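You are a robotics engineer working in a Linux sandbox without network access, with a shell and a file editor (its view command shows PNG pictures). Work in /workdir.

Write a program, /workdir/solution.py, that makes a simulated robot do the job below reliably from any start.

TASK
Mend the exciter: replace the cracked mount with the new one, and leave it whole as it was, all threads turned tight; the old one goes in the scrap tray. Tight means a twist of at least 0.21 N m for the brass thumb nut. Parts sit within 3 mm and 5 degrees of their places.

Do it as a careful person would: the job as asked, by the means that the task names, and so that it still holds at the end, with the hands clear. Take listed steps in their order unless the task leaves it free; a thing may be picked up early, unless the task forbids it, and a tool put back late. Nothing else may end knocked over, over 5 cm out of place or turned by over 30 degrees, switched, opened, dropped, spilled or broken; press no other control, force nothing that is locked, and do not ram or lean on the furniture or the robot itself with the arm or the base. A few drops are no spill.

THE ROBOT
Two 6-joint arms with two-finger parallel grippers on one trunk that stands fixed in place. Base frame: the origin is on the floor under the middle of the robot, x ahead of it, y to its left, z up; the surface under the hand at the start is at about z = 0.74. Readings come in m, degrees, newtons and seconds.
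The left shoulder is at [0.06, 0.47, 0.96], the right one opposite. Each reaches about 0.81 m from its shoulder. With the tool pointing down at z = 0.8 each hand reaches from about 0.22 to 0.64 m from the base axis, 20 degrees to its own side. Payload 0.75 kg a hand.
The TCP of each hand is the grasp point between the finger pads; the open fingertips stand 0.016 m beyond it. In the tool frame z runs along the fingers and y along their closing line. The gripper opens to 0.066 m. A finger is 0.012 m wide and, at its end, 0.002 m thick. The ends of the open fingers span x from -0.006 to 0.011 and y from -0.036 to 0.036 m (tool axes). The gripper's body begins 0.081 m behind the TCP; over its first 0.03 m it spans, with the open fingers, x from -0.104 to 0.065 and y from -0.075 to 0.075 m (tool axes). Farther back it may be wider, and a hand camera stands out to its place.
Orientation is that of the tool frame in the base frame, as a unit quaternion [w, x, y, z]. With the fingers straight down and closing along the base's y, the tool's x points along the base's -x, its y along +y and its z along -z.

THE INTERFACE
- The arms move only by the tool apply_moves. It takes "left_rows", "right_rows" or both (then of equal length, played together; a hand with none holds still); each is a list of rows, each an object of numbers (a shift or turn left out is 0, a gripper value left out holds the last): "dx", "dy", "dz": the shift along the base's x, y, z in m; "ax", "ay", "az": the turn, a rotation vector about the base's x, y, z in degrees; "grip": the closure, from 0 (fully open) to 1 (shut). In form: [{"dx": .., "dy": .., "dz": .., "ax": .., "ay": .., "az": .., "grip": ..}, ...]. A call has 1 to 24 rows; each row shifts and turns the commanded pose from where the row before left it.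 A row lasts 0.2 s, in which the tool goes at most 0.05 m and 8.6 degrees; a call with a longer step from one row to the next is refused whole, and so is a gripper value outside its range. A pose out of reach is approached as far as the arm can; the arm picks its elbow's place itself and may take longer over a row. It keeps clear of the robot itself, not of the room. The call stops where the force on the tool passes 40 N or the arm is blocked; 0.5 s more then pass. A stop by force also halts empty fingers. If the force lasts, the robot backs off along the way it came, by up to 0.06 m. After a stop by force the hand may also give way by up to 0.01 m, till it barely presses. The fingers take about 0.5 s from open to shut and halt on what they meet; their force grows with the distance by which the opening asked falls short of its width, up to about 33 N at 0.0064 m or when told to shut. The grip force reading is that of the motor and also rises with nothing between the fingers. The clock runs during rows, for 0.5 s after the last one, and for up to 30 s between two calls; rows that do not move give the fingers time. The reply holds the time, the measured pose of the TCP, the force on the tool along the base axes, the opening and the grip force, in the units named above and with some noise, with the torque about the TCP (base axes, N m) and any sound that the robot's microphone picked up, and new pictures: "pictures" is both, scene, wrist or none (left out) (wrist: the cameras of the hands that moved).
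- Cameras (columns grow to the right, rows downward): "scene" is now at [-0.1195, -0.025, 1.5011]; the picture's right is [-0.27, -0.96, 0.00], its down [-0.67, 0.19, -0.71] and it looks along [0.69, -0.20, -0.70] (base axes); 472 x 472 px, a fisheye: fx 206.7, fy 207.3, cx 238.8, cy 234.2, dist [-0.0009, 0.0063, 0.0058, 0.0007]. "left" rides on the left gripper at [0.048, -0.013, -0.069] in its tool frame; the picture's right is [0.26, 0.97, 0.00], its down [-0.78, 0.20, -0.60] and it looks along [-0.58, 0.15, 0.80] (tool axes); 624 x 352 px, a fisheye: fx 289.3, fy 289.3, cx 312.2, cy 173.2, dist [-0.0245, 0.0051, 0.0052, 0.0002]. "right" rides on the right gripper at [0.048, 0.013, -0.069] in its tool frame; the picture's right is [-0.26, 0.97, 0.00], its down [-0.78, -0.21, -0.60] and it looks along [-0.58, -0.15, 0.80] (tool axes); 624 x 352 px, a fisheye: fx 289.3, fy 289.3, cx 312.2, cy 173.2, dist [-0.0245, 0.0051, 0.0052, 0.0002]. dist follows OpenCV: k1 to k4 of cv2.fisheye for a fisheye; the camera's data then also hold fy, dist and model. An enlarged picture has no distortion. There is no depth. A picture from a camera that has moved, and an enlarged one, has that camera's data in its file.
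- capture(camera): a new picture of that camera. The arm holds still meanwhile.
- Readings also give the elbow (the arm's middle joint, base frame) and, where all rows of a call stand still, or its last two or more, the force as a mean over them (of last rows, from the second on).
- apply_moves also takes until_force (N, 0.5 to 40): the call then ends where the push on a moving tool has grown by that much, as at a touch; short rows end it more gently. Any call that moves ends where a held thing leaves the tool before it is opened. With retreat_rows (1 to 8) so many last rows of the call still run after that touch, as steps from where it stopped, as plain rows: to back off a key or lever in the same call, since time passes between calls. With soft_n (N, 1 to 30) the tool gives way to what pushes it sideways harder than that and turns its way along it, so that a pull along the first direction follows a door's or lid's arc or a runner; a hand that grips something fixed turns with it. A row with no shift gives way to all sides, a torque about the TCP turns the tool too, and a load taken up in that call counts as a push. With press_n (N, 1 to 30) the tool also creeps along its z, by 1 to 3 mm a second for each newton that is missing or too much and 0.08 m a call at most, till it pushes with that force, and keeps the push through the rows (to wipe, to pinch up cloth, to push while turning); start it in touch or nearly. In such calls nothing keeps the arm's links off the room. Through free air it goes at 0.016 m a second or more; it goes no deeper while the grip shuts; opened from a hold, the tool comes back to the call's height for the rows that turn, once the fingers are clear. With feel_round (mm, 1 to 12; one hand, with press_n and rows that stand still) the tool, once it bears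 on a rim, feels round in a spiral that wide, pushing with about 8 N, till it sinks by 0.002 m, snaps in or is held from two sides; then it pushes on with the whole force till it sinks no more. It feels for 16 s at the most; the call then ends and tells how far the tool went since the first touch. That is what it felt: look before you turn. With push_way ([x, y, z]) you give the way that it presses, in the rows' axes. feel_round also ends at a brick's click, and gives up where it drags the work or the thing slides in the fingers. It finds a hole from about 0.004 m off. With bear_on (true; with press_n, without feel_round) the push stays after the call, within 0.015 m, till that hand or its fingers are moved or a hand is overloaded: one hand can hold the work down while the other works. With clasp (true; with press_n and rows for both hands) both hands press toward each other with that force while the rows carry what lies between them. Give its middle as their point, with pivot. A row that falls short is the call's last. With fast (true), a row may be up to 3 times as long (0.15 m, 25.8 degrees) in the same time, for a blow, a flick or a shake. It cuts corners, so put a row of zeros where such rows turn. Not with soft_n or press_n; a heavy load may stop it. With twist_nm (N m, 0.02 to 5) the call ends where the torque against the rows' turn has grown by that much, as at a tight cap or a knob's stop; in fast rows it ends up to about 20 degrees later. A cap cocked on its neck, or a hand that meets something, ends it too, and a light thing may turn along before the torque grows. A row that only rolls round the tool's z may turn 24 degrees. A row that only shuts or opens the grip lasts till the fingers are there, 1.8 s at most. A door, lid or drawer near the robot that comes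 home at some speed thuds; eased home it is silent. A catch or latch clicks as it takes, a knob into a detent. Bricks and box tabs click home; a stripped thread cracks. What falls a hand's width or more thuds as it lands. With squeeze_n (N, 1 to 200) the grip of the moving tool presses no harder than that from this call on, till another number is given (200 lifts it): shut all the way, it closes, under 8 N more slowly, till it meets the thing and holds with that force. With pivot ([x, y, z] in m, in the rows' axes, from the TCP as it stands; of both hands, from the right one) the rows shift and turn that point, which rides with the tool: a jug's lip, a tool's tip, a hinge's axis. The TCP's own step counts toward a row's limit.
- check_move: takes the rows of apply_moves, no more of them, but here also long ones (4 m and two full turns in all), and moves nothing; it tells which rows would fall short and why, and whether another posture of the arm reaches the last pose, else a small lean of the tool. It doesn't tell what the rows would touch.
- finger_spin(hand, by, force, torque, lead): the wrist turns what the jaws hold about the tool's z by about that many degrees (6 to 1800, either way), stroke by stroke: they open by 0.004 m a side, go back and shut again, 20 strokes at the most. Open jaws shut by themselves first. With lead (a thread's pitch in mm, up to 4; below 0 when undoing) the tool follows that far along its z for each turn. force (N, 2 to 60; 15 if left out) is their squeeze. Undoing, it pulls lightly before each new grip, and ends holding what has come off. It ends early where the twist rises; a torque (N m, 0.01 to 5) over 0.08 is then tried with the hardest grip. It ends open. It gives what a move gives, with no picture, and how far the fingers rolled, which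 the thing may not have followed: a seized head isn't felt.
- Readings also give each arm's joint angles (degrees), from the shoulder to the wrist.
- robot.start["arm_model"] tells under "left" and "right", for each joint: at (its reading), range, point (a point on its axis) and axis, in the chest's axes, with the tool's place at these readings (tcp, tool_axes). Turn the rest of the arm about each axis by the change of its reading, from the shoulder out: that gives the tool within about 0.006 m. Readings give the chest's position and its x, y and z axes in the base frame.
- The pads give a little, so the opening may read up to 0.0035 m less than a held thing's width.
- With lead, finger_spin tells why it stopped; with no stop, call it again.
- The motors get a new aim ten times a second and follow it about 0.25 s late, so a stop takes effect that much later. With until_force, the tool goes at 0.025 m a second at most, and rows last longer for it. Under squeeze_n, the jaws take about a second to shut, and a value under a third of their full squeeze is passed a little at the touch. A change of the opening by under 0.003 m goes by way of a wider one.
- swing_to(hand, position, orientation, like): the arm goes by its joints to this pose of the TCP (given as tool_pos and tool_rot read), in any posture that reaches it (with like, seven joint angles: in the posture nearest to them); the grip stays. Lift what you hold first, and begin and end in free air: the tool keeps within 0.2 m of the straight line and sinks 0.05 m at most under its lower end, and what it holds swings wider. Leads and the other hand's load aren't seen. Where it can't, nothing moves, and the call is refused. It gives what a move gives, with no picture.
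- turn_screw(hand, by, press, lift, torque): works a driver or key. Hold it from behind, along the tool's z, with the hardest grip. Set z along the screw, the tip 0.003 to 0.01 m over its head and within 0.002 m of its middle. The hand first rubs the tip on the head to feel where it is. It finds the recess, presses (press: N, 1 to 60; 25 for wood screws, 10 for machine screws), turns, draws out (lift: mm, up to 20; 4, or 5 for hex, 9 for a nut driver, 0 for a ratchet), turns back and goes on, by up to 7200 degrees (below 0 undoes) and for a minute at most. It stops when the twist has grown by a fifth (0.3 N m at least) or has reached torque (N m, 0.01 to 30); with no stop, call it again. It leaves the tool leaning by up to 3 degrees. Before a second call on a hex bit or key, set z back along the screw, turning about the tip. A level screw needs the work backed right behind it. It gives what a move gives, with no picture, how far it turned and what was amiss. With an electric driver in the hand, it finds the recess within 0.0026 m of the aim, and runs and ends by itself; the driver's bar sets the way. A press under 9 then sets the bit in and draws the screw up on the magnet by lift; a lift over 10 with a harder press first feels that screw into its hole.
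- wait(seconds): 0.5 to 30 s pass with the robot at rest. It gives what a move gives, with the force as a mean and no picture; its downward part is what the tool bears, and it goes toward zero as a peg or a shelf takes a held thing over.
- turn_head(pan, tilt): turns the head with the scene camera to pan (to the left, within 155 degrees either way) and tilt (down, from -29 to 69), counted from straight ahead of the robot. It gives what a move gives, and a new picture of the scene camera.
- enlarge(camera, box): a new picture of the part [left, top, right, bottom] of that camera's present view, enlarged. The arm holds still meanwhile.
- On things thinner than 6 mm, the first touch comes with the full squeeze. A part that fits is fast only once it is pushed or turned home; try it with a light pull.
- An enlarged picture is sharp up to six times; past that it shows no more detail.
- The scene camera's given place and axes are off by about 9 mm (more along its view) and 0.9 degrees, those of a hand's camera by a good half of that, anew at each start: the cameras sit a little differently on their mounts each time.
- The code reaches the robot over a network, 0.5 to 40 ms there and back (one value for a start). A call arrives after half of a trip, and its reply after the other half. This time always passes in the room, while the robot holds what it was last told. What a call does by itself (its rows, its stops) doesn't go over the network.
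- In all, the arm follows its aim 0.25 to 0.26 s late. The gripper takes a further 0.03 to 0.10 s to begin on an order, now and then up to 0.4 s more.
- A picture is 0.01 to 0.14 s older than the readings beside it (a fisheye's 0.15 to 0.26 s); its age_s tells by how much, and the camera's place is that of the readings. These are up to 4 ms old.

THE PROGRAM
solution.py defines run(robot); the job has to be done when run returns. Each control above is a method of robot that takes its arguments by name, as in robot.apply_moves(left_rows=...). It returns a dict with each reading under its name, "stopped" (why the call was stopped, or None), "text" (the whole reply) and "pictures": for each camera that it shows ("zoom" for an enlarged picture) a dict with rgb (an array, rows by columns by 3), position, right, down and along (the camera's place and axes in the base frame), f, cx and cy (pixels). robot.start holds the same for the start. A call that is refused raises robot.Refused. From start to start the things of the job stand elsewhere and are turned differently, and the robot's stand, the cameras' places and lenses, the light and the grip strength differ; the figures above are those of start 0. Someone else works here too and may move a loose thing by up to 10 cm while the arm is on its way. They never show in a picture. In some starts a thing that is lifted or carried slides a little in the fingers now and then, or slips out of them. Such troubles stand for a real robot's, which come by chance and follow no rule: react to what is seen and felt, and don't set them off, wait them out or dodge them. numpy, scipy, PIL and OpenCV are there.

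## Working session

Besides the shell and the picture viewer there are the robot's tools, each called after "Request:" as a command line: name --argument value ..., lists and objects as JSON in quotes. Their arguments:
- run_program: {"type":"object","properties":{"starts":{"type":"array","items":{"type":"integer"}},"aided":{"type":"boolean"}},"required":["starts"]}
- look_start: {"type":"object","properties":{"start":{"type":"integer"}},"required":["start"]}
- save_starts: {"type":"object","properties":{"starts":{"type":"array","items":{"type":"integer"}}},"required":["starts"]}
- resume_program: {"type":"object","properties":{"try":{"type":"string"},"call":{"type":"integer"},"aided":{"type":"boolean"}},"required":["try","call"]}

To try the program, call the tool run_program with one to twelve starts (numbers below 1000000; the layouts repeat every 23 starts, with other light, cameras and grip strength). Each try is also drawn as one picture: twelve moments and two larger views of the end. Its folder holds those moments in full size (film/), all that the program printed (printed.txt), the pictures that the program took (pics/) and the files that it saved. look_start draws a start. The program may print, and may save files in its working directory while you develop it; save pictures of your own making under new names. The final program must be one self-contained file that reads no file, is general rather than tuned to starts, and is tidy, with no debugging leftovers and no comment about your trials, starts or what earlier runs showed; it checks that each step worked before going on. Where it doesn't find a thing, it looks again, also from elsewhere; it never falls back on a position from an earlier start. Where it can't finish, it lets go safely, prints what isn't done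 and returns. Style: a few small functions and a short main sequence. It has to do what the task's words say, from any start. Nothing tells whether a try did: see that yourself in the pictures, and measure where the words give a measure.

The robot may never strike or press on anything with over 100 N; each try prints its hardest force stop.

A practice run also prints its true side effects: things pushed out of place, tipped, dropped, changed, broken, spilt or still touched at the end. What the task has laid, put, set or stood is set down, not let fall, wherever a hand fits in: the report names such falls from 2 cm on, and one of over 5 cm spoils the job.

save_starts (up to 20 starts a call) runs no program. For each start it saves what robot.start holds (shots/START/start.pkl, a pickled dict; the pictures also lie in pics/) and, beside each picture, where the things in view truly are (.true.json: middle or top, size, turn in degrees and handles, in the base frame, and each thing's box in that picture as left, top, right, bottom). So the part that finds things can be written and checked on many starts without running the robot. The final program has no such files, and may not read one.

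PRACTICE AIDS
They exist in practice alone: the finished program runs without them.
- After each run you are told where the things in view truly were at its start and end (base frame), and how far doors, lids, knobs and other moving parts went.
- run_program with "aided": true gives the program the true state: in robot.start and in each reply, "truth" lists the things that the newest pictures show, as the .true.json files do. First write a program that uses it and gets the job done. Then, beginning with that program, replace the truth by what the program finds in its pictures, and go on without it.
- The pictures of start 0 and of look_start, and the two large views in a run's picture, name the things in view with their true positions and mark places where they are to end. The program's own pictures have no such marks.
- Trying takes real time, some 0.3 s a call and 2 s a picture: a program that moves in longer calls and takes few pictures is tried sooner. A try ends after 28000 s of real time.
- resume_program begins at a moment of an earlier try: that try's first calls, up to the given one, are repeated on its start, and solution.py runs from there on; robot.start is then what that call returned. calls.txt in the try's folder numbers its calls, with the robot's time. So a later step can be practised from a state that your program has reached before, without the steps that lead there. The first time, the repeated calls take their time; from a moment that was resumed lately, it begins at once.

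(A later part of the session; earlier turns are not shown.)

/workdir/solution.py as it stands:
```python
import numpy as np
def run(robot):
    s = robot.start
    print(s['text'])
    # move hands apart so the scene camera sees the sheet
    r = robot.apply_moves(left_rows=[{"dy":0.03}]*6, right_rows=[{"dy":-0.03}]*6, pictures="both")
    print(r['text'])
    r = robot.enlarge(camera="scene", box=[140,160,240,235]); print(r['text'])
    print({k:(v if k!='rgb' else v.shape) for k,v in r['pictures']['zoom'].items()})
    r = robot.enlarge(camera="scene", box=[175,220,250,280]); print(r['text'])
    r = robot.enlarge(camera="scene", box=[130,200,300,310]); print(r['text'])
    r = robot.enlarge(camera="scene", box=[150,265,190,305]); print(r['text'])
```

View /workdir/dev/m.png

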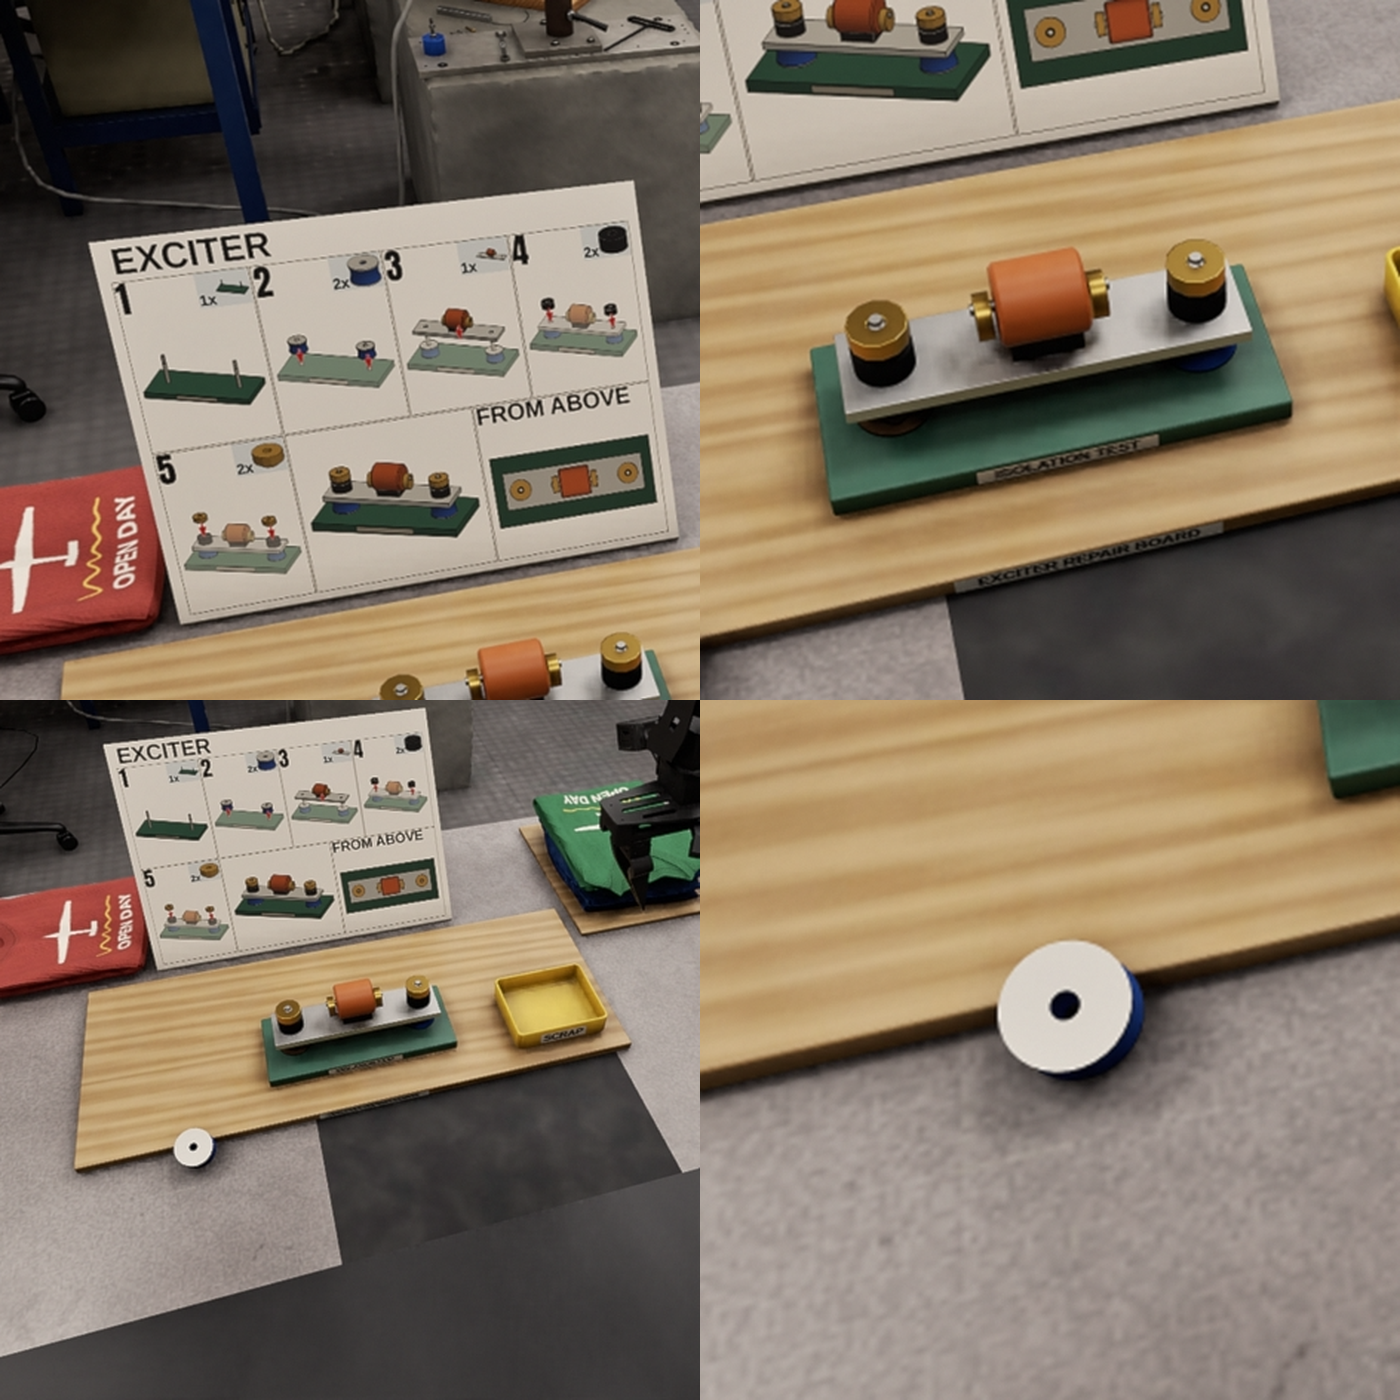

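View /workdir/runs/003_start0/film.png

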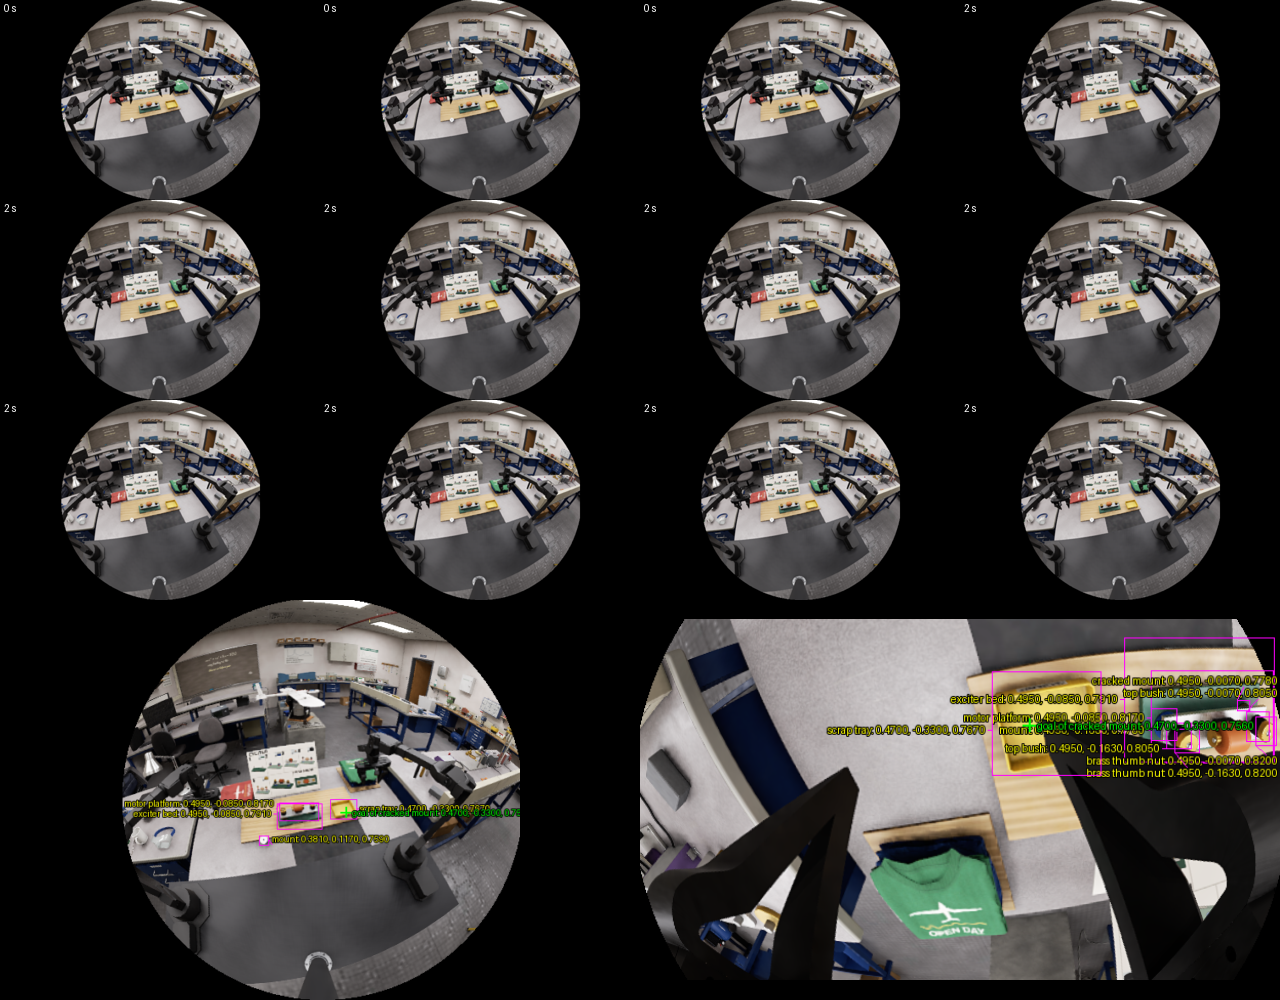

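Request:
save_starts --starts '[23,24,25,33,35,46,47]'

```text
shots/23: start.pkl, pics/000_scene.true.json, pics/000_right.true.json, pics/000_left.true.json
shots/24: start.pkl, pics/000_scene.true.json, pics/000_right.true.json, pics/000_left.true.json
shots/25: start.pkl, pics/000_scene.true.json, pics/000_right.true.json, pics/000_left.true.json
shots/33: start.pkl, pics/000_scene.true.json, pics/000_right.true.json, pics/000_left.true.json
shots/35: start.pkl, pics/000_scene.true.json, pics/000_right.true.json, pics/000_left.true.json
shots/46: start.pkl, pics/000_scene.true.json, pics/000_right.true.json, pics/000_left.true.json
shots/47: start.pkl, pics/000_scene.true.json, pics/000_right.true.json, pics/000_left.true.json
```

```bash
cd /workdir; python3 -c "
import json,glob,pickle,numpy as np,os
for s in sorted(int(x) for x in os.listdir('shots')):
    d=pickle.load(open(f'shots/{s}/start.pkl','rb'))
    T={}
    for c in ('scene','left','right'):
        for t in json.load(open(f'shots/{s}/pics/000_{c}.true.json'))['things']:
            if 'centre' in t: T.setdefault(t['name'],{})[tuple(t['centre'])]=t
    bed=list(T['exciter bed'].values())[0]; c=np.array(bed['centre'][:2]); a=np.radians(bed['yaw']); u=np.array([np.cos(a),np.sin(a)])
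    L=np.array(d['arm_model']['left']['point'][1][:2]); R=np.array(d['arm_model']['right']['point'][1][:2])
    sl,sr=c-0.078*u,c+0.078*u
    new=[t for t in T['mount'].values() if t['centre'][2]<0.77]
    n=np.array(new[0]['centre'][:2])
    cr=[np.round((np.array(k[:2])-c)@u,3) for k in T.get('cracked mount',{})]
    f=lambda p:'%.3f/%.3f'%(np.linalg.norm(p-L),np.linalg.norm(p-R))
    print(s,d['chest position'],L,'lstud',f(sl),'mid',f(c),'rstud',f(sr),'new',f(n),np.round([(n-c)@u,(n-c)@[-u[1],u[0]]],3),new[0]['tilt'],cr,d['head pan, tilt'], round(d['pictures']['left']['f']))
"
```

```text
0 [0.0001, 0.0001, 0.9601] [0.06 0.47] lstud 0.646/0.635 mid 0.705/0.581 rstud 0.768/0.532 new 0.477/0.669 [-0.202 -0.114] 24 [np.float64(-0.078)] [-16.0, 44.4] 289
1 [-0.0, 0.0, 0.9599] [0.06 0.47] lstud 0.573/0.717 mid 0.624/0.655 rstud 0.681/0.597 new 0.380/0.826 [-0.261 -0.11 ] 38 [np.float64(-0.078)] [10.7, 49.1] 289
2 [0.0002, 0.0, 0.9599] [0.06 0.47] lstud 0.593/0.691 mid 0.647/0.631 rstud 0.706/0.576 new 0.544/0.592 [-0.038 -0.115] 23 [np.float64(-0.078)] [-9.9, 40.7] 289
3 [-0.0001, 0.0001, 0.96] [0.06 0.47] lstud 0.576/0.711 mid 0.629/0.651 rstud 0.688/0.596 new 0.385/0.827 [-0.27  -0.097] 0 [np.float64(-0.078)] [13.6, 68.8] 289
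4 [-0.0002, -0.0002, 0.9601] [0.06 0.47] lstud 0.576/0.711 mid 0.629/0.651 rstud 0.688/0.596 new 0.379/0.806 [-0.254 -0.114] 24 [np.float64(-0.078)] [-25.9, 68.8] 289
5 [0.0001, -0.0001, 0.96] [0.06 0.47] lstud 0.566/0.717 mid 0.619/0.656 rstud 0.676/0.598 new 0.403/0.846 [-0.268 -0.072] 0 [np.float64(-0.078)] [16.6, 43.6] 289
6 [-0.0, 0.0001, 0.9602] [0.06 0.47] lstud 0.575/0.709 mid 0.629/0.649 rstud 0.687/0.594 new 0.386/0.814 [-0.259 -0.101] 0 [np.float64(-0.078)] [24.0, 44.6] 289
7 [-0.0, -0.0, 0.9599] [0.06 0.47] lstud 0.638/0.640 mid 0.698/0.585 rstud 0.760/0.535 new 0.482/0.783 [-0.28  -0.032] 0 [np.float64(-0.078)] [-22.9, 60.2] 289
8 [0.0001, -0.0002, 0.96] [0.06 0.47] lstud 0.567/0.717 mid 0.621/0.656 rstud 0.679/0.600 new 0.438/0.844 [-0.253 -0.039] 0 [] [18.5, 57.9] 289
9 [-0.0, -0.0002, 0.96] [0.06 0.47] lstud 0.646/0.644 mid 0.703/0.588 rstud 0.764/0.537 new 0.485/0.755 [-0.255 -0.061] 0 [np.float64(-0.078)] [-31.6, 62.7] 289
10 [-0.0002, 0.0, 0.9599] [0.06 0.47] lstud 0.544/0.853 mid 0.583/0.791 rstud 0.630/0.732 new 0.415/0.973 [-0.261 -0.073] 0 [] [8.5, 60.3] 289
11 [-0.0001, -0.0, 0.96] [0.06 0.47] lstud 0.576/0.711 mid 0.629/0.651 rstud 0.688/0.596 new 0.425/0.831 [-0.256 -0.059] 0 [np.float64(-0.078)] [-9.9, 35.7] 289
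12 [-0.0, -0.0001, 0.96] [0.06 0.47] lstud 0.555/0.846 mid 0.594/0.784 rstud 0.640/0.724 new 0.426/0.966 [-0.26  -0.078] 0 [np.float64(-0.078)] [36.5, 35.8] 289
13 [0.0, 0.0001, 0.9599] [0.06 0.47] lstud 0.576/0.711 mid 0.629/0.651 rstud 0.688/0.596 new 0.466/0.680 [-0.115 -0.116] 21 [np.float64(-0.078)] [-12.2, 29.4] 289
14 [-0.0002, 0.0, 0.96] [0.06 0.47] lstud 0.634/0.642 mid 0.692/0.586 rstud 0.754/0.535 new 0.431/0.750 [-0.27  -0.099] 0 [np.float64(-0.078)] [-19.5, 50.6] 289
15 [0.0001, -0.0, 0.9599] [0.06 0.47] lstud 0.591/0.690 mid 0.648/0.632 rstud 0.709/0.579 new 0.425/0.843 [-0.294 -0.048] 0 [np.float64(-0.078)] [8.0, 68.8] 289
16 [-0.0, 0.0002, 0.96] [0.06 0.47] lstud 0.564/0.724 mid 0.614/0.662 rstud 0.671/0.603 new 0.364/0.831 [-0.261 -0.12 ] 21 [np.float64(-0.078)] [-25.3, 52.8] 289
17 [0.0002, 0.0001, 0.9599] [0.06 0.47] lstud 0.569/0.717 mid 0.624/0.657 rstud 0.683/0.602 new 0.429/0.852 [-0.266 -0.042] 0 [np.float64(-0.078)] [5.4, 46.4] 289
18 [-0.0, -0.0001, 0.9601] [0.06 0.47] lstud 0.567/0.717 mid 0.621/0.656 rstud 0.679/0.600 new 0.374/0.841 [-0.278 -0.098] 0 [np.float64(-0.078)] [16.8, 65.2] 289
19 [0.0001, 0.0, 0.9601] [0.06 0.47] lstud 0.576/0.711 mid 0.629/0.651 rstud 0.688/0.596 new 0.378/0.812 [-0.26  -0.111] 28 [np.float64(-0.078)] [20.9, 29.5] 289
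23 [-0.0001, 0.0, 0.9599] [0.06 0.47] lstud 0.646/0.635 mid 0.705/0.581 rstud 0.768/0.532 new 0.477/0.669 [-0.202 -0.114] 24 [np.float64(-0.078)] [-39.5, 54.8] 289
24 [-0.0, 0.0, 0.9601] [0.06 0.47] lstud 0.573/0.717 mid 0.624/0.655 rstud 0.681/0.597 new 0.380/0.826 [-0.261 -0.11 ] 38 [np.float64(-0.078)] [5.0, 32.5] 289
25 [0.0002, -0.0001, 0.96] [0.06 0.47] lstud 0.593/0.691 mid 0.647/0.631 rstud 0.706/0.576 new 0.544/0.592 [-0.038 -0.115] 23 [np.float64(-0.078)] [4.7, 44.6] 289
33 [-0.0001, 0.0001, 0.9601] [0.06 0.47] lstud 0.544/0.853 mid 0.583/0.791 rstud 0.630/0.732 new 0.415/0.973 [-0.261 -0.073] 0 [np.float64(-0.078)] [30.5, 56.8] 289
35 [0.0, -0.0, 0.9598] [0.06 0.47] lstud 0.555/0.846 mid 0.594/0.784 rstud 0.640/0.724 new 0.426/0.966 [-0.26  -0.078] 0 [np.float64(-0.078)] [-7.5, 32.9] 289
46 [0.0001, 0.0001, 0.96] [0.06 0.47] lstud 0.646/0.635 mid 0.705/0.581 rstud 0.768/0.532 new 0.477/0.669 [-0.202 -0.114] 24 [np.float64(-0.078)] [-36.2, 68.8] 289
47 [0.0, -0.0003, 0.9601] [0.06 0.47] lstud 0.573/0.717 mid 0.624/0.655 rstud 0.681/0.597 new 0.380/0.826 [-0.261 -0.11 ] 38 [np.float64(-0.078)] [-5.0, 45.7] 289
```

```bash
cd /workdir; cat > dev/base.py <<'EOF'
import numpy as np, cv2, pickle, time, os
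from scipy.spatial.transform import Rotation as Rot
np.set_printoptions(precision=4, suppress=True, linewidth=160)
SH = {"left": np.array([0.06, 0.47, 0.96]), "right": np.array([0.06, -0.47, 0.96])}
def rv(v): return Rot.from_rotvec(v, degrees=True).as_matrix()
def lg(R): return Rot.from_matrix(R).as_rotvec(degrees=True)
def q2R(q): return Rot.from_quat([q[1], q[2], q[3], q[0]]).as_matrix()
DOWN = np.diag([-1.0, 1, -1])
def lean(az, le): return rv([0, 0, az]) @ rv([0, -le, 0]) @ DOWN
def azim(h, p): return np.degrees(np.arctan2(p[1]-SH[h][1], p[0]-SH[h][0]))
class Log:
    def __init__(s, robot): s.r = robot; s.log = []; s.last = robot.start; s.start = robot.start; s.Refused = robot.Refused
    def __getattr__(s, name):
        def f(**kw):
            out = getattr(s.r, name)(**kw)
            rec = {k: v for k, v in out.items() if k != 'pictures'}
            rec['pictures'] = {c: {a: b for a, b in p.items() if a != 'rgb'} for c, p in (out.get('pictures') or {}).items()}
            s.log.append((name, kw, rec))
            if 'left_tool_pos' in out: s.last = out
            return out
        return f
    def save(s): pickle.dump(s.log, open('log.pkl', 'wb'))
class Arm:
    def __init__(s, robot, h):
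        s.r, s.h = robot, h
        s.p, s.R = s.read()
    def read(s):
        o = s.r.last
        return np.array(o[s.h+'_tool_pos']), q2R(o[s.h+'_tool_rot'])
    def go(s, p, R=None, grip=None, step=0.03, turn=7, hold=0, **kw):
        R = s.R if R is None else R
        d = np.array(p)-s.p; w = lg(R @ s.R.T)
        n = int(max(1, np.ceil(np.linalg.norm(d)/step), np.ceil(np.linalg.norm(w)/turn)))
        row = dict(zip(('dx','dy','dz','ax','ay','az'), map(float, np.r_[d, w]/n)))
        if grip is not None: row['grip'] = grip
        rows = [row]*n + [{}]*hold
        for i in range(0, len(rows), 24):
            o = s.r.apply_moves(**{s.h+'_rows': rows[i:i+24]}, **kw)
            if o['stopped']: print('STOP', o['stopped']); break
        s.p, s.R = np.array(p, float), R
        return o
    def grip(s, g, **kw): return s.r.apply_moves(**{s.h+'_rows': [{'grip': g}]}, **kw)
    def show(s, tag=''):
        p, R = s.read(); o = s.r.last
        print(tag, s.h, 'p', p, 'err mm', (p-s.p)*1e3, 'rot err', lg(R @ s.R.T).round(2), 'F', o[s.h+'_contact_force'], 'T', o[s.h+'_ft_torque'], 'gap', o[s.h+'_finger_gap'], o[s.h+'_gripper_force'], 'q', o[s.h+'_joint angles'])
EOF
cat > dev/e1.py <<'EOF'
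def run(robot):
    r = Log(robot); L, R = Arm(r, 'left'), Arm(r, 'right')
    print(os.getcwd(), os.listdir('.'))
    try:
        L.go([0.3, 0.33, 1.0]); L.show()
        nut = np.array([0.495, -0.163, 0.828])
        az = azim('right', nut)
        o = R.go(nut+[-0.03, -0.02, 0.12], lean(az, 25)); R.show(); print(o['text'])
        for i in range(2): R.go(R.p); R.show('still')
        r.capture(camera='right')
        R.go(nut+[-0.01, -0.01, 0.05]); R.show()
        r.capture(camera='right')
        r.enlarge(camera='right', box=[208, 30, 416, 147])
        r.enlarge(camera='right', box=[156, 20, 468, 196])
        for dz in (0.001,)*6+(-0.001,)*10:
            R.go(R.p+[0, 0, dz]); R.show('z')
        for dz in (0.001,)*6+(-0.001,)*10:
            R.go(R.p+[dz, 0, 0]); R.show('x')
        R.go(nut+[-0.1, 0.05, 0.0], lean(20, 45)) if 0 else None
        R.go(nut+[-0.08, 0.08, 0.08], lean(35, 45)); R.show()
        r.capture(camera='right')
        R.go(nut+[-0.08, 0.08, 0.0], lean(35, 45)); R.show()
        r.capture(camera='right')
        R.go(nut+[-0.08, 0.08, 0.08], lean(35, 45)); R.show()
        for g in (0.3, 0.55, 1.0):
            R.grip(g); R.show(); r.wait(seconds=0.5); r.capture(camera='right')
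        r.enlarge(camera='right', box=[208, 100, 416, 217])
        # left hand looks at right hand's fingers
        R.go([0.35, -0.06, 0.95], lean(0, 0), grip=0); R.show()
        L.go([0.35, 0.06, 0.96], lean(-90, 50)); L.show()
        r.capture(camera='left')
        R.go([0.35, -0.06, 0.95], lean(90, 0), grip=0); R.show()
        r.capture(camera='left')
        R.grip(0.55); r.wait(seconds=0.5); r.capture(camera='left')
        r.capture(camera='scene')
    finally:
        r.save()
EOF
cat dev/base.py dev/e1.py > solution.py
cat > dev/mont.py <<'EOF'
import sys,cv2,numpy as np
# usage: mont.py cols width files...
cols,w=int(sys.argv[1]),int(sys.argv[2]); ims=[]
for f in sys.argv[3:]:
    im=cv2.imread(f); im=cv2.resize(im,(w,int(im.shape[0]*w/im.shape[1])),interpolation=cv2.INTER_CUBIC if w>im.shape[1] else cv2.INTER_AREA)
    cv2.putText(im,f.split('/')[-1][:-4],(4,14),0,0.45,(0,255,255),1); ims.append(im)
rows=[]
for i in range(0,len(ims),cols):
    r=ims[i:i+cols]; h=max(x.shape[0] for x in r); R=np.zeros((h,w*cols,3),np.uint8)
    for j,x in enumerate(r): R[:x.shape[0],j*w:(j+1)*w]=x
    rows.append(R)
cv2.imwrite('/workdir/dev/m.png',np.vstack(rows))
EOF
```

```text
(no output)
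```

Request:
run_program --starts '[0]'

```text
start 0: the program ran to its end; ended at 51 s after 65 calls; force stops 0; side effects: none; picture: runs/005_start0/film.png
truly, at the start (base frame, m): exciter bed middle [0.495, -0.085, 0.791], turned -90.0 degrees; motor platform middle [0.495, -0.085, 0.817], turned -90.0 degrees; mount middle [0.381, 0.117, 0.759], turned -5.0 degrees; top bush middle [0.495, -0.007, 0.805], turned -90.0 degrees; mount middle [0.495, -0.163, 0.778], turned -90.0 degrees; top bush middle [0.495, -0.163, 0.805], turned -90.0 degrees; brass thumb nut middle [0.495, -0.007, 0.82], turned -90.0 degrees; brass thumb nut middle [0.495, -0.163, 0.82], turned -90.0 degrees; cracked mount middle [0.495, -0.007, 0.778], turned -90.0 degrees; scrap tray top [0.47, -0.33, 0.756], turned -90.0 degrees; scrap tray middle [0.47, -0.33, 0.767], turned -90.0 degrees; exciter repair board middle [0.53, -0.085, 0.746], turned -90.0 degrees
truly, at the end (base frame, m): exciter bed middle [0.495, -0.085, 0.791], turned -90.0 degrees; motor platform middle [0.495, -0.085, 0.817], turned -90.0 degrees; mount middle [0.381, 0.117, 0.759], turned -5.0 degrees; top bush middle [0.495, -0.007, 0.805], turned -90.0 degrees; mount middle [0.495, -0.163, 0.778], turned -90.0 degrees; top bush middle [0.495, -0.163, 0.805], turned -90.0 degrees; brass thumb nut middle [0.495, -0.007, 0.82], turned -90.0 degrees; brass thumb nut middle [0.495, -0.163, 0.82], turned -90.0 degrees; cracked mount middle [0.495, -0.007, 0.778], turned -90.0 degrees; scrap tray top [0.47, -0.33, 0.756], turned -90.0 degrees; exciter repair board middle [0.53, -0.085, 0.746], turned -90.0 degrees; scrap tray middle [0.47, -0.33, 0.767], turned -90.0 degrees; exciter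 leaflet middle [0.785, -0.052, 0.873], turned -90.0 degrees
0.0659 0.0 q [34.3, 24.0, 0.0, 97.4, 2.1, 34.2, -2.6]
x right p [ 0.4822 -0.1755  0.8711] err mm [-1.8 -2.5 -2.9] rot err [0.19 0.93 0.33] F [6.1, 4.2, 1.3] T [-0.06, 0.25, 0.03] gap 0.0659 0.0 q [34.5, 24.0, 0.0, 97.6, 2.0, 34.1, -2.3]
x right p [ 0.4806 -0.1763  0.8696] err mm [-2.4 -3.3 -4.4] rot err [0.15 1.06 0.3 ] F [6.7, 3.1, 0.0] T [-0.11, 0.26, 0.01] gap 0.0659 0.1 q [34.5, 24.0, 0.0, 97.8, 2.0, 34.1, -2.3]
x right p [ 0.4796 -0.1752  0.8696] err mm [-2.4 -2.2 -4.4] rot err [0.15 1.06 0.3 ] F [5.9, 3.0, 0.1] T [-0.08, 0.17, 0.02] gap 0.0659 0.1 q [34.7, 24.0, 0.0, 97.9, 1.9, 34.1, -2.1]
x right p [ 0.478  -0.1761  0.8675] err mm [-3.  -3.1 -6.5] rot err [-0.06  1.35  0.3 ] F [8.2, 3.5, -0.1] T [-0.15, 0.25, 0.0] gap 0.0659 0.0 q [34.7, 24.0, 0.0, 98.2, 1.9, 33.9, -2.0]
 right p [ 0.4143 -0.0865  0.8936] err mm [ -0.7  -3.5 -14.4] rot err [-1.    1.66 -0.42] F [7.4, 9.0, -4.4] T [-0.23, 0.03, -0.22] gap 0.0659 0.0 q [51.5, 18.9, 0.0, 109.1, -48.5, 15.2, 60.1]
 right p [ 0.4144 -0.0821  0.8357] err mm [-0.6  0.9  7.7] rot err [1.16 0.09 0.24] F [1.0, 0.3, 2.0] T [0.03, -0.02, -0.04] gap 0.0659 0.1 q [51.8, 26.8, 0.0, 111.9, -106.1, 11.6, 118.8]
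 right p [ 0.4099 -0.087   0.8883] err mm [ -5.1  -4.  -19.7] rot err [-1.42  1.39  0.79] F [1.9, -1.2, -5.7] T [0.19, -0.02, 0.18] gap 0.0659 0.0 q [51.8, 19.1, 0.0, 110.2, -51.3, 14.3, 62.1]
 right p [ 0.4098 -0.0869  0.8888] err mm [ -5.2  -3.9 -19.2] rot err [-1.28  1.71  0.52] F [1.2, 1.1, -6.0] T [-0.11, -0.02, -0.03] gap 0.0459 0.2 q [51.8, 19.0, 0.0, 110.1, -50.6, 14.4, 61.8]
 right p [ 0.4102 -0.0867  0.8899] err mm [ -4.8  -3.7 -18.1] rot err [-1.31  1.32  0.57] F [2.6, 2.0, -5.0] T [0.25, 0.05, 0.12] gap 0.0302 0.0 q [51.9, 19.0, 0.0, 110.0, -51.4, 14.6, 62.5]
 right p [ 0.4099 -0.0864  0.8904] err mm [ -5.1  -3.4 -17.6] rot err [-1.31  1.47  0.45] F [1.2, 0.1, -5.8] T [0.23, 0.01, 0.18] gap 0.0 25.8 q [52.0, 18.9, 0.0, 109.9, -50.7, 14.7, 61.9]
 right p [ 0.3471 -0.0618  0.9515] err mm [-2.9 -1.8  1.5] rot err [ 0.34 -0.57  0.46] F [-9.3, -12.4, -3.2] T [0.12, -0.16, 0.03] gap 0.066 0.1 q [55.0, 29.5, 0.0, 68.3, -0.3, 81.6, 54.5]
 left p [0.3471 0.0652 0.9617] err mm [-2.9  5.2  1.7] rot err [ 0.24  1.2  -0.29] F [-8.1, 6.7, -0.3] T [0.07, -0.21, 0.16] gap 0.066 0.0 q [41.0, 12.8, 0.0, 107.0, 61.4, 41.9, -90.1]
 right p [ 0.3476 -0.0611  0.9518] err mm [-2.4 -1.1  1.8] rot err [ 0.24  1.22 -0.32] F [-7.4, -9.8, -1.3] T [0.12, -0.16, -0.03] gap 0.066 0.1 q [54.4, 30.6, 0.0, 66.4, 1.2, 83.5, -35.5]
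```

```bash
cd /workdir/runs/005_start0; ls . pics | tr '\n' ' '; cut -c1-200 printed.txt | head -64; python3 /workdir/dev/mont.py 2 780 pics/00[1-6]_*.png
```

```text
.: calls.txt film film.png log.pkl pics printed.txt solution.py  pics: 000_left.json 000_left.png 000_right.json 000_right.png 000_scene.json 000_scene.png 006_right.json 006_right.png 008_right.json 008_right.png 009_zoom.json 009_zoom.png 010_zoom.json 010_zoom.png 048_right.json 048_right.png 051_right.json 051_right.png 055_right.json 055_right.png 059_right.json 059_right.png 062_right.json 062_right.png 063_zoom.json 063_zoom.png 067_left.json 067_left.png 069_left.json 069_left.png 073_left.json 073_left.png 074_scene.json 074_scene.png /workdir/runs/005_start0 ['.link', 'solution.py', 'printed.txt', 'pics']
 left p [0.3003 0.3268 1.0014] err mm [ 0.3 -3.2  1.4] rot err [-0.23  0.69 -0.11] F [8.6, -5.2, 3.2] T [0.17, 0.16, -0.02] gap 0.066 0.0 q [30.6, -12.9, 0.0, 115.4, 0.3, 78.7, 30.4]
 right p [ 0.4636 -0.1845  0.9536] err mm [-1.4 -1.5  5.6] rot err [ 0.88  0.21 -0.09] F [0.1, 1.5, 3.8] T [-0.16, 0.16, -0.02] gap 0.0659 0.0 q [34.9, 13.5, 0.0, 96.7, 1.2, 44.6, -0.8]
clock: 4.1
left_tool_pos: [0.2999, 0.3281, 1.001]
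left_tool_rot: [-0.01, 0.0, 1.0, 0.003]
left_contact_force: [8.0, -5.7, 1.8]
left_ft_torque: [0.16, 0.19, 0.0]
left_finger_gap: 0.066
left_gripper_force: 0.0
left_joint angles: [30.4, -13.1, 0.0, 115.7, 0.3, 78.6, 30.3]
left_elbow: [0.0505, 0.4747, 1.2638]
right_tool_pos: [0.4636, -0.1845, 0.9536]
right_tool_rot: [0.207, -0.293, 0.931, 0.073]
right_contact_force: [0.1, 1.5, 3.8]
right_ft_torque: [-0.16, 0.16, -0.02]
right_finger_gap: 0.0659
right_gripper_force: 0.0
right_joint angles: [34.9, 13.5, 0.0, 96.7, 1.2, 44.6, -0.8]
right_elbow: [0.1661, -0.395, 1.2391]
right joints allow a turn about the tool's z of: [170.0, -170.0]
chest position: [0.0001, 0.0001, 0.9601]
chest axes: [[1.0, 0.0, 0.0], [0.0, 1.0, 0.0], [0.0, 0.0, 1.0]]
head pan, tilt: [-16.0, 44.4]
still right p [ 0.464  -0.1842  0.953 ] err mm [-1.  -1.2  5. ] rot err [0.97 0.21 0.08] F [0.2, 1.6, 4.1] T [-0.18, 0.2, 0.03] gap 0.0659 0.1 q [34.9, 13.5, 0.0, 96.8, 1.4, 44.4, -0.9]
still right p [ 0.464  -0.1844  0.9528] err mm [-1.  -1.4  4.8] rot err [0.94 0.32 0.08] F [0.7, 0.4, 4.9] T [-0.2, 0.18, 0.04] gap 0.0659 0.0 q [34.9, 13.5, 0.0, 96.8, 1.4, 44.4, -0.9]
 right p [ 0.4826 -0.1757  0.8829] err mm [-2.4 -2.7  4.9] rot err [0.86 0.18 0.05] F [0.8, 1.4, 3.1] T [-0.22, 0.21, 0.03] gap 0.0659 0.1 q [34.4, 22.6, 0.0, 97.5, 2.0, 34.7, -2.1]
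z right p [ 0.4827 -0.1756  0.8819] err mm [-2.3 -2.6  2.9] rot err [ 0.74  0.28 -0.1 ] F [-3.6, -1.6, 2.2] T [-0.06, 0.0, 0.0] gap 0.0659 0.0 q [34.4, 22.7, 0.0, 97.5, 2.0, 34.6, -2.1]
z right p [ 0.4825 -0.1757  0.8816] err mm [-2.5 -2.7  1.6] rot err [ 0.7   0.39 -0.1 ] F [-6.0, -3.7, 1.5] T [0.12, -0.2, 0.02] gap 0.0659 0.0 q [34.4, 22.7, 0.0, 97.5, 2.0, 34.7, -2.0]
z right p [ 0.4817 -0.1761  0.8814] err mm [-3.3 -3.1  0.4] rot err [0.61 0.59 0.03] F [-7.5, -5.5, 0.1] T [0.2, -0.22, -0.02] gap 0.0659 0.0 q [34.4, 22.7, 0.0, 97.5, 2.0, 35.0, -2.0]
z right p [ 0.4818 -0.176   0.8818] err mm [-3.2 -3.  -0.2] rot err [0.58 0.7  0.03] F [-6.9, -5.0, -0.8] T [0.17, -0.24, 0.0] gap 0.0659 0.1 q [34.4, 22.7, 0.0, 97.4, 2.0, 35.1, -2.0]
z right p [ 0.4817 -0.1761  0.8818] err mm [-3.3 -3.1 -1.2] rot err [ 0.57  0.72 -0.  ] F [-4.8, -3.5, -0.2] T [0.16, -0.23, -0.02] gap 0.0659 0.0 q [34.4, 22.8, 0.0, 97.4, 2.0, 35.2, -2.0]
z right p [ 0.4817 -0.1761  0.8818] err mm [-3.3 -3.1 -2.2] rot err [ 0.57  0.72 -0.  ] F [-6.2, -4.4, -1.7] T [0.18, -0.23, -0.01] gap 0.0659 0.1 q [34.4, 22.8, 0.0, 97.3, 2.0, 35.3, -2.0]
z right p [ 0.4817 -0.1759  0.8819] err mm [-3.3 -2.9 -1.1] rot err [ 0.57  0.72 -0.  ] F [-6.3, -5.0, -0.8] T [0.2, -0.18, 0.03] gap 0.0659 0.0 q [34.4, 22.8, 0.0, 97.3, 2.0, 35.3, -2.0]
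z right p [ 0.4816 -0.1756  0.8821] err mm [-3.4 -2.6  0.1] rot err [ 0.57  0.72 -0.  ] F [-3.7, -2.6, 0.8] T [0.09, -0.03, -0.03] gap 0.0659 0.0 q [34.5, 22.8, 0.0, 97.3, 1.9, 35.3, -1.8]
z right p [ 0.4816 -0.1755  0.8821] err mm [-3.4 -2.5  1.1] rot err [ 0.57  0.72 -0.  ] F [-5.2, -4.1, 1.4] T [0.01, 0.06, 0.0] gap 0.0659 0.0 q [34.5, 22.8, 0.0, 97.3, 1.9, 35.3, -1.8]
z right p [ 0.4822 -0.175   0.8822] err mm [-2.8 -2.   2.2] rot err [0.72 0.63 0.05] F [-2.1, -1.8, 3.1] T [-0.14, 0.25, 0.0] gap 0.0659 0.0 q [34.5, 22.8, 0.0, 97.2, 1.9, 35.1, -1.8]
z right p [ 0.4823 -0.175   0.8819] err mm [-2.7 -2.   2.9] rot err [0.72 0.63 0.05] F [-3.6, -2.9, 4.2] T [-0.15, 0.25, 0.0] gap 0.0659 0.1 q [34.5, 22.8, 0.0, 97.2, 1.9, 35.0, -1.8]
z right p [ 0.4825 -0.1747  0.8808] err mm [-2.5 -1.7  2.8] rot err [0.75 0.52 0.04] F [-3.1, -2.9, 2.9] T [-0.17, 0.25, 0.0] gap 0.0659 0.0 q [34.5, 23.0, 0.0, 97.2, 1.9, 34.9, -1.8]
z right p [ 0.4827 -0.1745  0.8803] err mm [-2.3 -1.5  3.3] rot err [0.65 0.49 0.02] F [-3.5, -2.0, 3.2] T [-0.19, 0.19, 0.02] gap 0.0659 0.1 q [34.5, 23.1, 0.0, 97.2, 1.9, 34.7, -2.0]
z right p [ 0.4829 -0.1739  0.8799] err mm [-2.1 -0.9  3.9] rot err [0.76 0.26 0.38] F [0.3, -0.1, 3.0] T [-0.16, 0.27, -0.01] gap 0.0659 0.1 q [34.5, 23.1, 0.0, 97.3, 2.0, 34.5, -2.3]
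z right p [ 0.4834 -0.1736  0.88  ] err mm [-1.6 -0.6  5. ] rot err [0.81 0.16 0.27] F [1.9, -0.1, 3.6] T [-0.15, 0.29, -0.02] gap 0.0659 0.0 q [34.6, 23.1, 0.0, 97.3, 1.9, 34.3, -2.2]
z right p [ 0.4833 -0.1737  0.8794] err mm [-1.7 -0.7  5.4] rot err [0.82 0.14 0.3 ] F [2.9, 0.7, 4.4] T [-0.13, 0.25, -0.04] gap 0.0659 0.1 q [34.6, 23.2, 0.0, 97.4, 1.9, 34.1, -2.2]
x right p [ 0.4829 -0.1739  0.8769] err mm [-3.1 -0.9  2.9] rot err [0.62 0.33 0.36] F [-4.7, -3.1, 2.2] T [-0.03, 0.04, -0.04] gap 0.0659 0.1 q [34.6, 23.4, 0.0, 97.4, 1.9, 34.1, -2.2]
x right p [ 0.4829 -0.174   0.8762] err mm [-4.1 -1.   2.2] rot err [0.58 0.44 0.37] F [-5.5, -3.1, 1.0] T [0.01, -0.06, -0.03] gap 0.0659 0.0 q [34.6, 23.5, 0.0, 97.4, 1.9, 34.1, -2.3]
x right p [ 0.4834 -0.175   0.8757] err mm [-4.6 -2.   1.7] rot err [0.58 0.44 0.37] F [-7.8, -5.0, 1.0] T [0.07, -0.25, 0.0] gap 0.0659 0.1 q [34.4, 23.6, 0.0, 97.4, 2.0, 34.1, -2.5]
x right p [ 0.484  -0.1751  0.8758] err mm [-5.  -2.1  1.8] rot err [0.58 0.44 0.37] F [-9.9, -6.4, 0.1] T [0.1, -0.25, 0.04] gap 0.0659 0.0 q [34.4, 23.7, 0.0, 97.3, 2.1, 34.2, -2.5]
x right p [ 0.4856 -0.1756  0.8749] err mm [-4.4 -2.6  0.9] rot err [0.55 0.55 0.38] F [-9.9, -5.9, -0.3] T [0.09, -0.24, -0.01] gap 0.0659 0.1 q [34.2, 23.9, 0.0, 97.0, 2.2, 34.2, -2.7]
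x right p [ 0.4857 -0.1755  0.875 ] err mm [-5.3 -2.5  1. ] rot err [0.58 0.44 0.37] F [-9.5, -6.0, 0.7] T [0.08, -0.24, -0.02] gap 0.0659 0.1 q [34.2, 23.9, 0.0, 97.0, 2.2, 34.2, -2.8]
x right p [ 0.4857 -0.1756  0.875 ] err mm [-4.3 -2.6  1. ] rot err [0.55 0.55 0.38] F [-9.0, -4.4, -0.4] T [0.11, -0.23, 0.0] gap 0.0659 0.1 q [34.2, 23.9, 0.0, 96.9, 2.2, 34.3, -2.8]
x right p [ 0.4857 -0.1753  0.875 ] err mm [-3.3 -2.3  1. ] rot err [0.55 0.55 0.38] F [-5.4, -4.1, 1.8] T [0.0, -0.02, -0.02] gap 0.0659 0.1 q [34.2, 23.9, 0.0, 96.9, 2.1, 34.3, -2.7]
x right p [ 0.4856 -0.1751  0.875 ] err mm [-2.4 -2.1  1. ] rot err [0.55 0.55 0.38] F [1.9, 1.1, 3.1] T [-0.09, 0.15, -0.01] gap 0.0659 0.0 q [34.3, 24.0, 0.0, 96.9, 2.1, 34.3, -2.6]
x right p [ 0.4855 -0.1752  0.8748] err mm [-1.5 -2.2  0.8] rot err [0.55 0.55 0.38] F [0.8, 1.7, 2.2] T [-0.11, 0.18, 0.02] gap 0.0659 0.1 q [34.3, 24.0, 0.0, 96.9, 2.1, 34.3, -2.6]
x right p [ 0.4852 -0.1752  0.8744] err mm [-0.8 -2.2  0.4] rot err [0.55 0.55 0.38] F [3.9, 2.9, 2.9] T [-0.1, 0.25, -0.01] gap 0.0659 0.1 q [34.3, 24.0, 0.0, 97.0, 2.1, 34.3, -2.6]
x right p [ 0.4834 -0.1764  0.8719] err mm [-1.6 -3.4 -2.1] rot err [0.33 0.86 0.34] F [5.6, 2.4, 2.4] T [-0.11, 0.29, 0.02] gap 0.0659 0.0 q [34.3, 24.0, 0.0, 97.4, 2.1, 34.2, -2.6]
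x right p [ 0.4822 -0.1755  0.8711] err mm [-1.8 -2.5 -2.9] rot err [0.19 0.93 0.33] F [6.1, 4.2, 1.3] T [-0.06, 0.25, 0.03] gap 0.0659 0.0 q [34.5, 24.0, 0.0, 97.6, 2.0, 34.1, -2.3]
x right p [ 0.4806 -0.1763  0.8696] err mm [-2.4 -3.3 -4.4] rot err [0.15 1.06 0.3 ] F [6.7, 3.1, 0.0] T [-0.11, 0.26, 0.01] gap 0.0659 0.1 q [34.5, 24.0, 0.0, 97.8, 2.0, 34.1, -2.3]
x right p [ 0.4796 -0.1752  0.8696] err mm [-2.4 -2.2 -4.4] rot err [0.15 1.06 0.3 ] F [5.9, 3.0, 0.1] T [-0.08, 0.17, 0.02] gap 0.0659 0.1 q [34.7, 24.0, 0.0, 97.9, 1.9, 34.1, -2.1]
x right p [ 0.478  -0.1761  0.8675] err mm [-3.  -3.1 -6.5] rot err [-0.06  1.35  0.3 ] F [8.2, 3.5, -0.1] T [-0.15, 0.25, 0.0] gap 0.0659 0.0 q [34.7, 24.0, 0.0, 98.2, 1.9, 33.9, -2.0]
 right p [ 0.4143 -0.0865  0.8936] err mm [ -0.7  -3.5 -14.4] rot err [-1.    1.66 -0.42] F [7.4, 9.0, -4.4] T [-0.23, 0.03, -0.22] gap 0.0659 0.0 q [51.5, 18.9, 0.0, 109.1, -48.5, 15.2, 60.1]
 right p [ 0.4144 -0.0821  0.8357] err mm [-0.6  0.9  7.7] rot err [1.16 0.09 0.24] F [1.0, 0.3, 2.0] T [0.03, -0.02, -0.04] gap 0.0659 0.1 q [51.8, 26.8, 0.0, 111.9, -106.1, 11.6, 118.8]
 right p [ 0.4099 -0.087   0.8883] err mm [ -5.1  -4.  -19.7] rot err [-1.42  1.39  0.79] F [1.9, -1.2, -5.7] T [0.19, -0.02, 0.18] gap 0.0659 0.0 q [51.8, 19.1, 0.0, 110.2, -51.3, 14.3, 62.1]
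 right p [ 0.4098 -0.0869  0.8888] err mm [ -5.2  -3.9 -19.2] rot err [-1.28  1.71  0.52] F [1.2, 1.1, -6.0] T [-0.11, -0.02, -0.03] gap 0.0459 0.2 q [51.8, 19.0, 0.0, 110.1, -50.6, 14.4, 61.8]
 right p [ 0.4102 -0.0867  0.8899] err mm [ -4.8  -3.7 -18.1] rot err [-1.31  1.32  0.57] F [2.6, 2.0, -5.0] T [0.25, 0.05, 0.12] gap 0.0302 0.0 q [51.9, 19.0, 0.0, 110.0, -51.4, 14.6, 62.5]
```

View /workdir/dev/m.png

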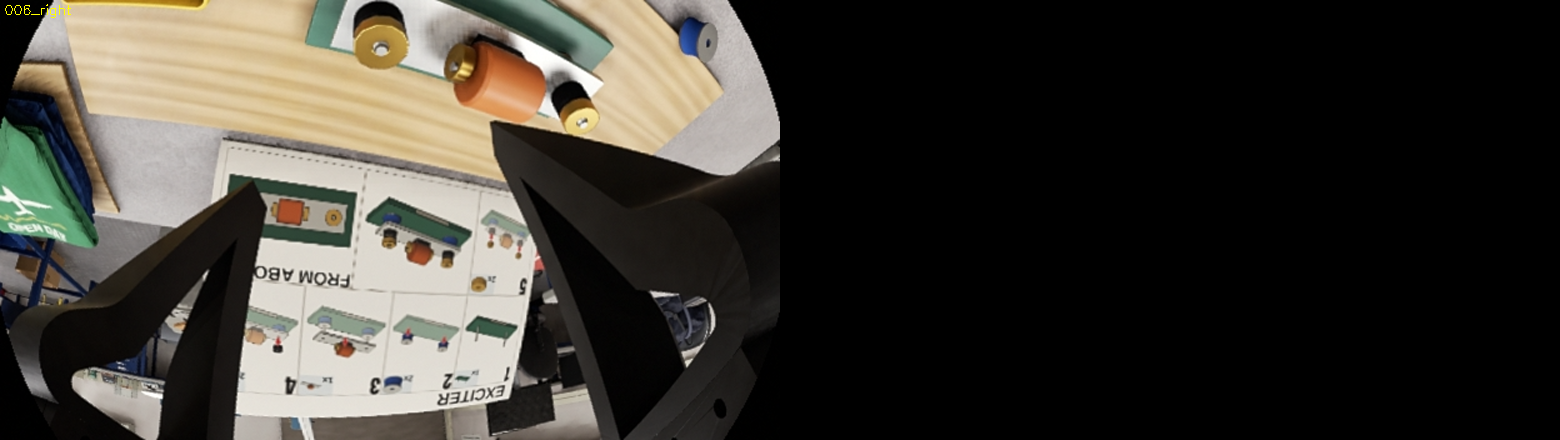

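```bash
cd /workdir/runs/005_start0; python3 /workdir/dev/mont.py 2 780 pics/008*.png pics/009*.png pics/010*.png pics/051*.png pics/062*.png pics/063*.png; cp /workdir/dev/m.png /workdir/dev/m2.png;  python3 /workdir/dev/mont.py 2 780 pics/067*.png pics/069*.png pics/073*.png pics/059*.png
```

```text
(no output)
```

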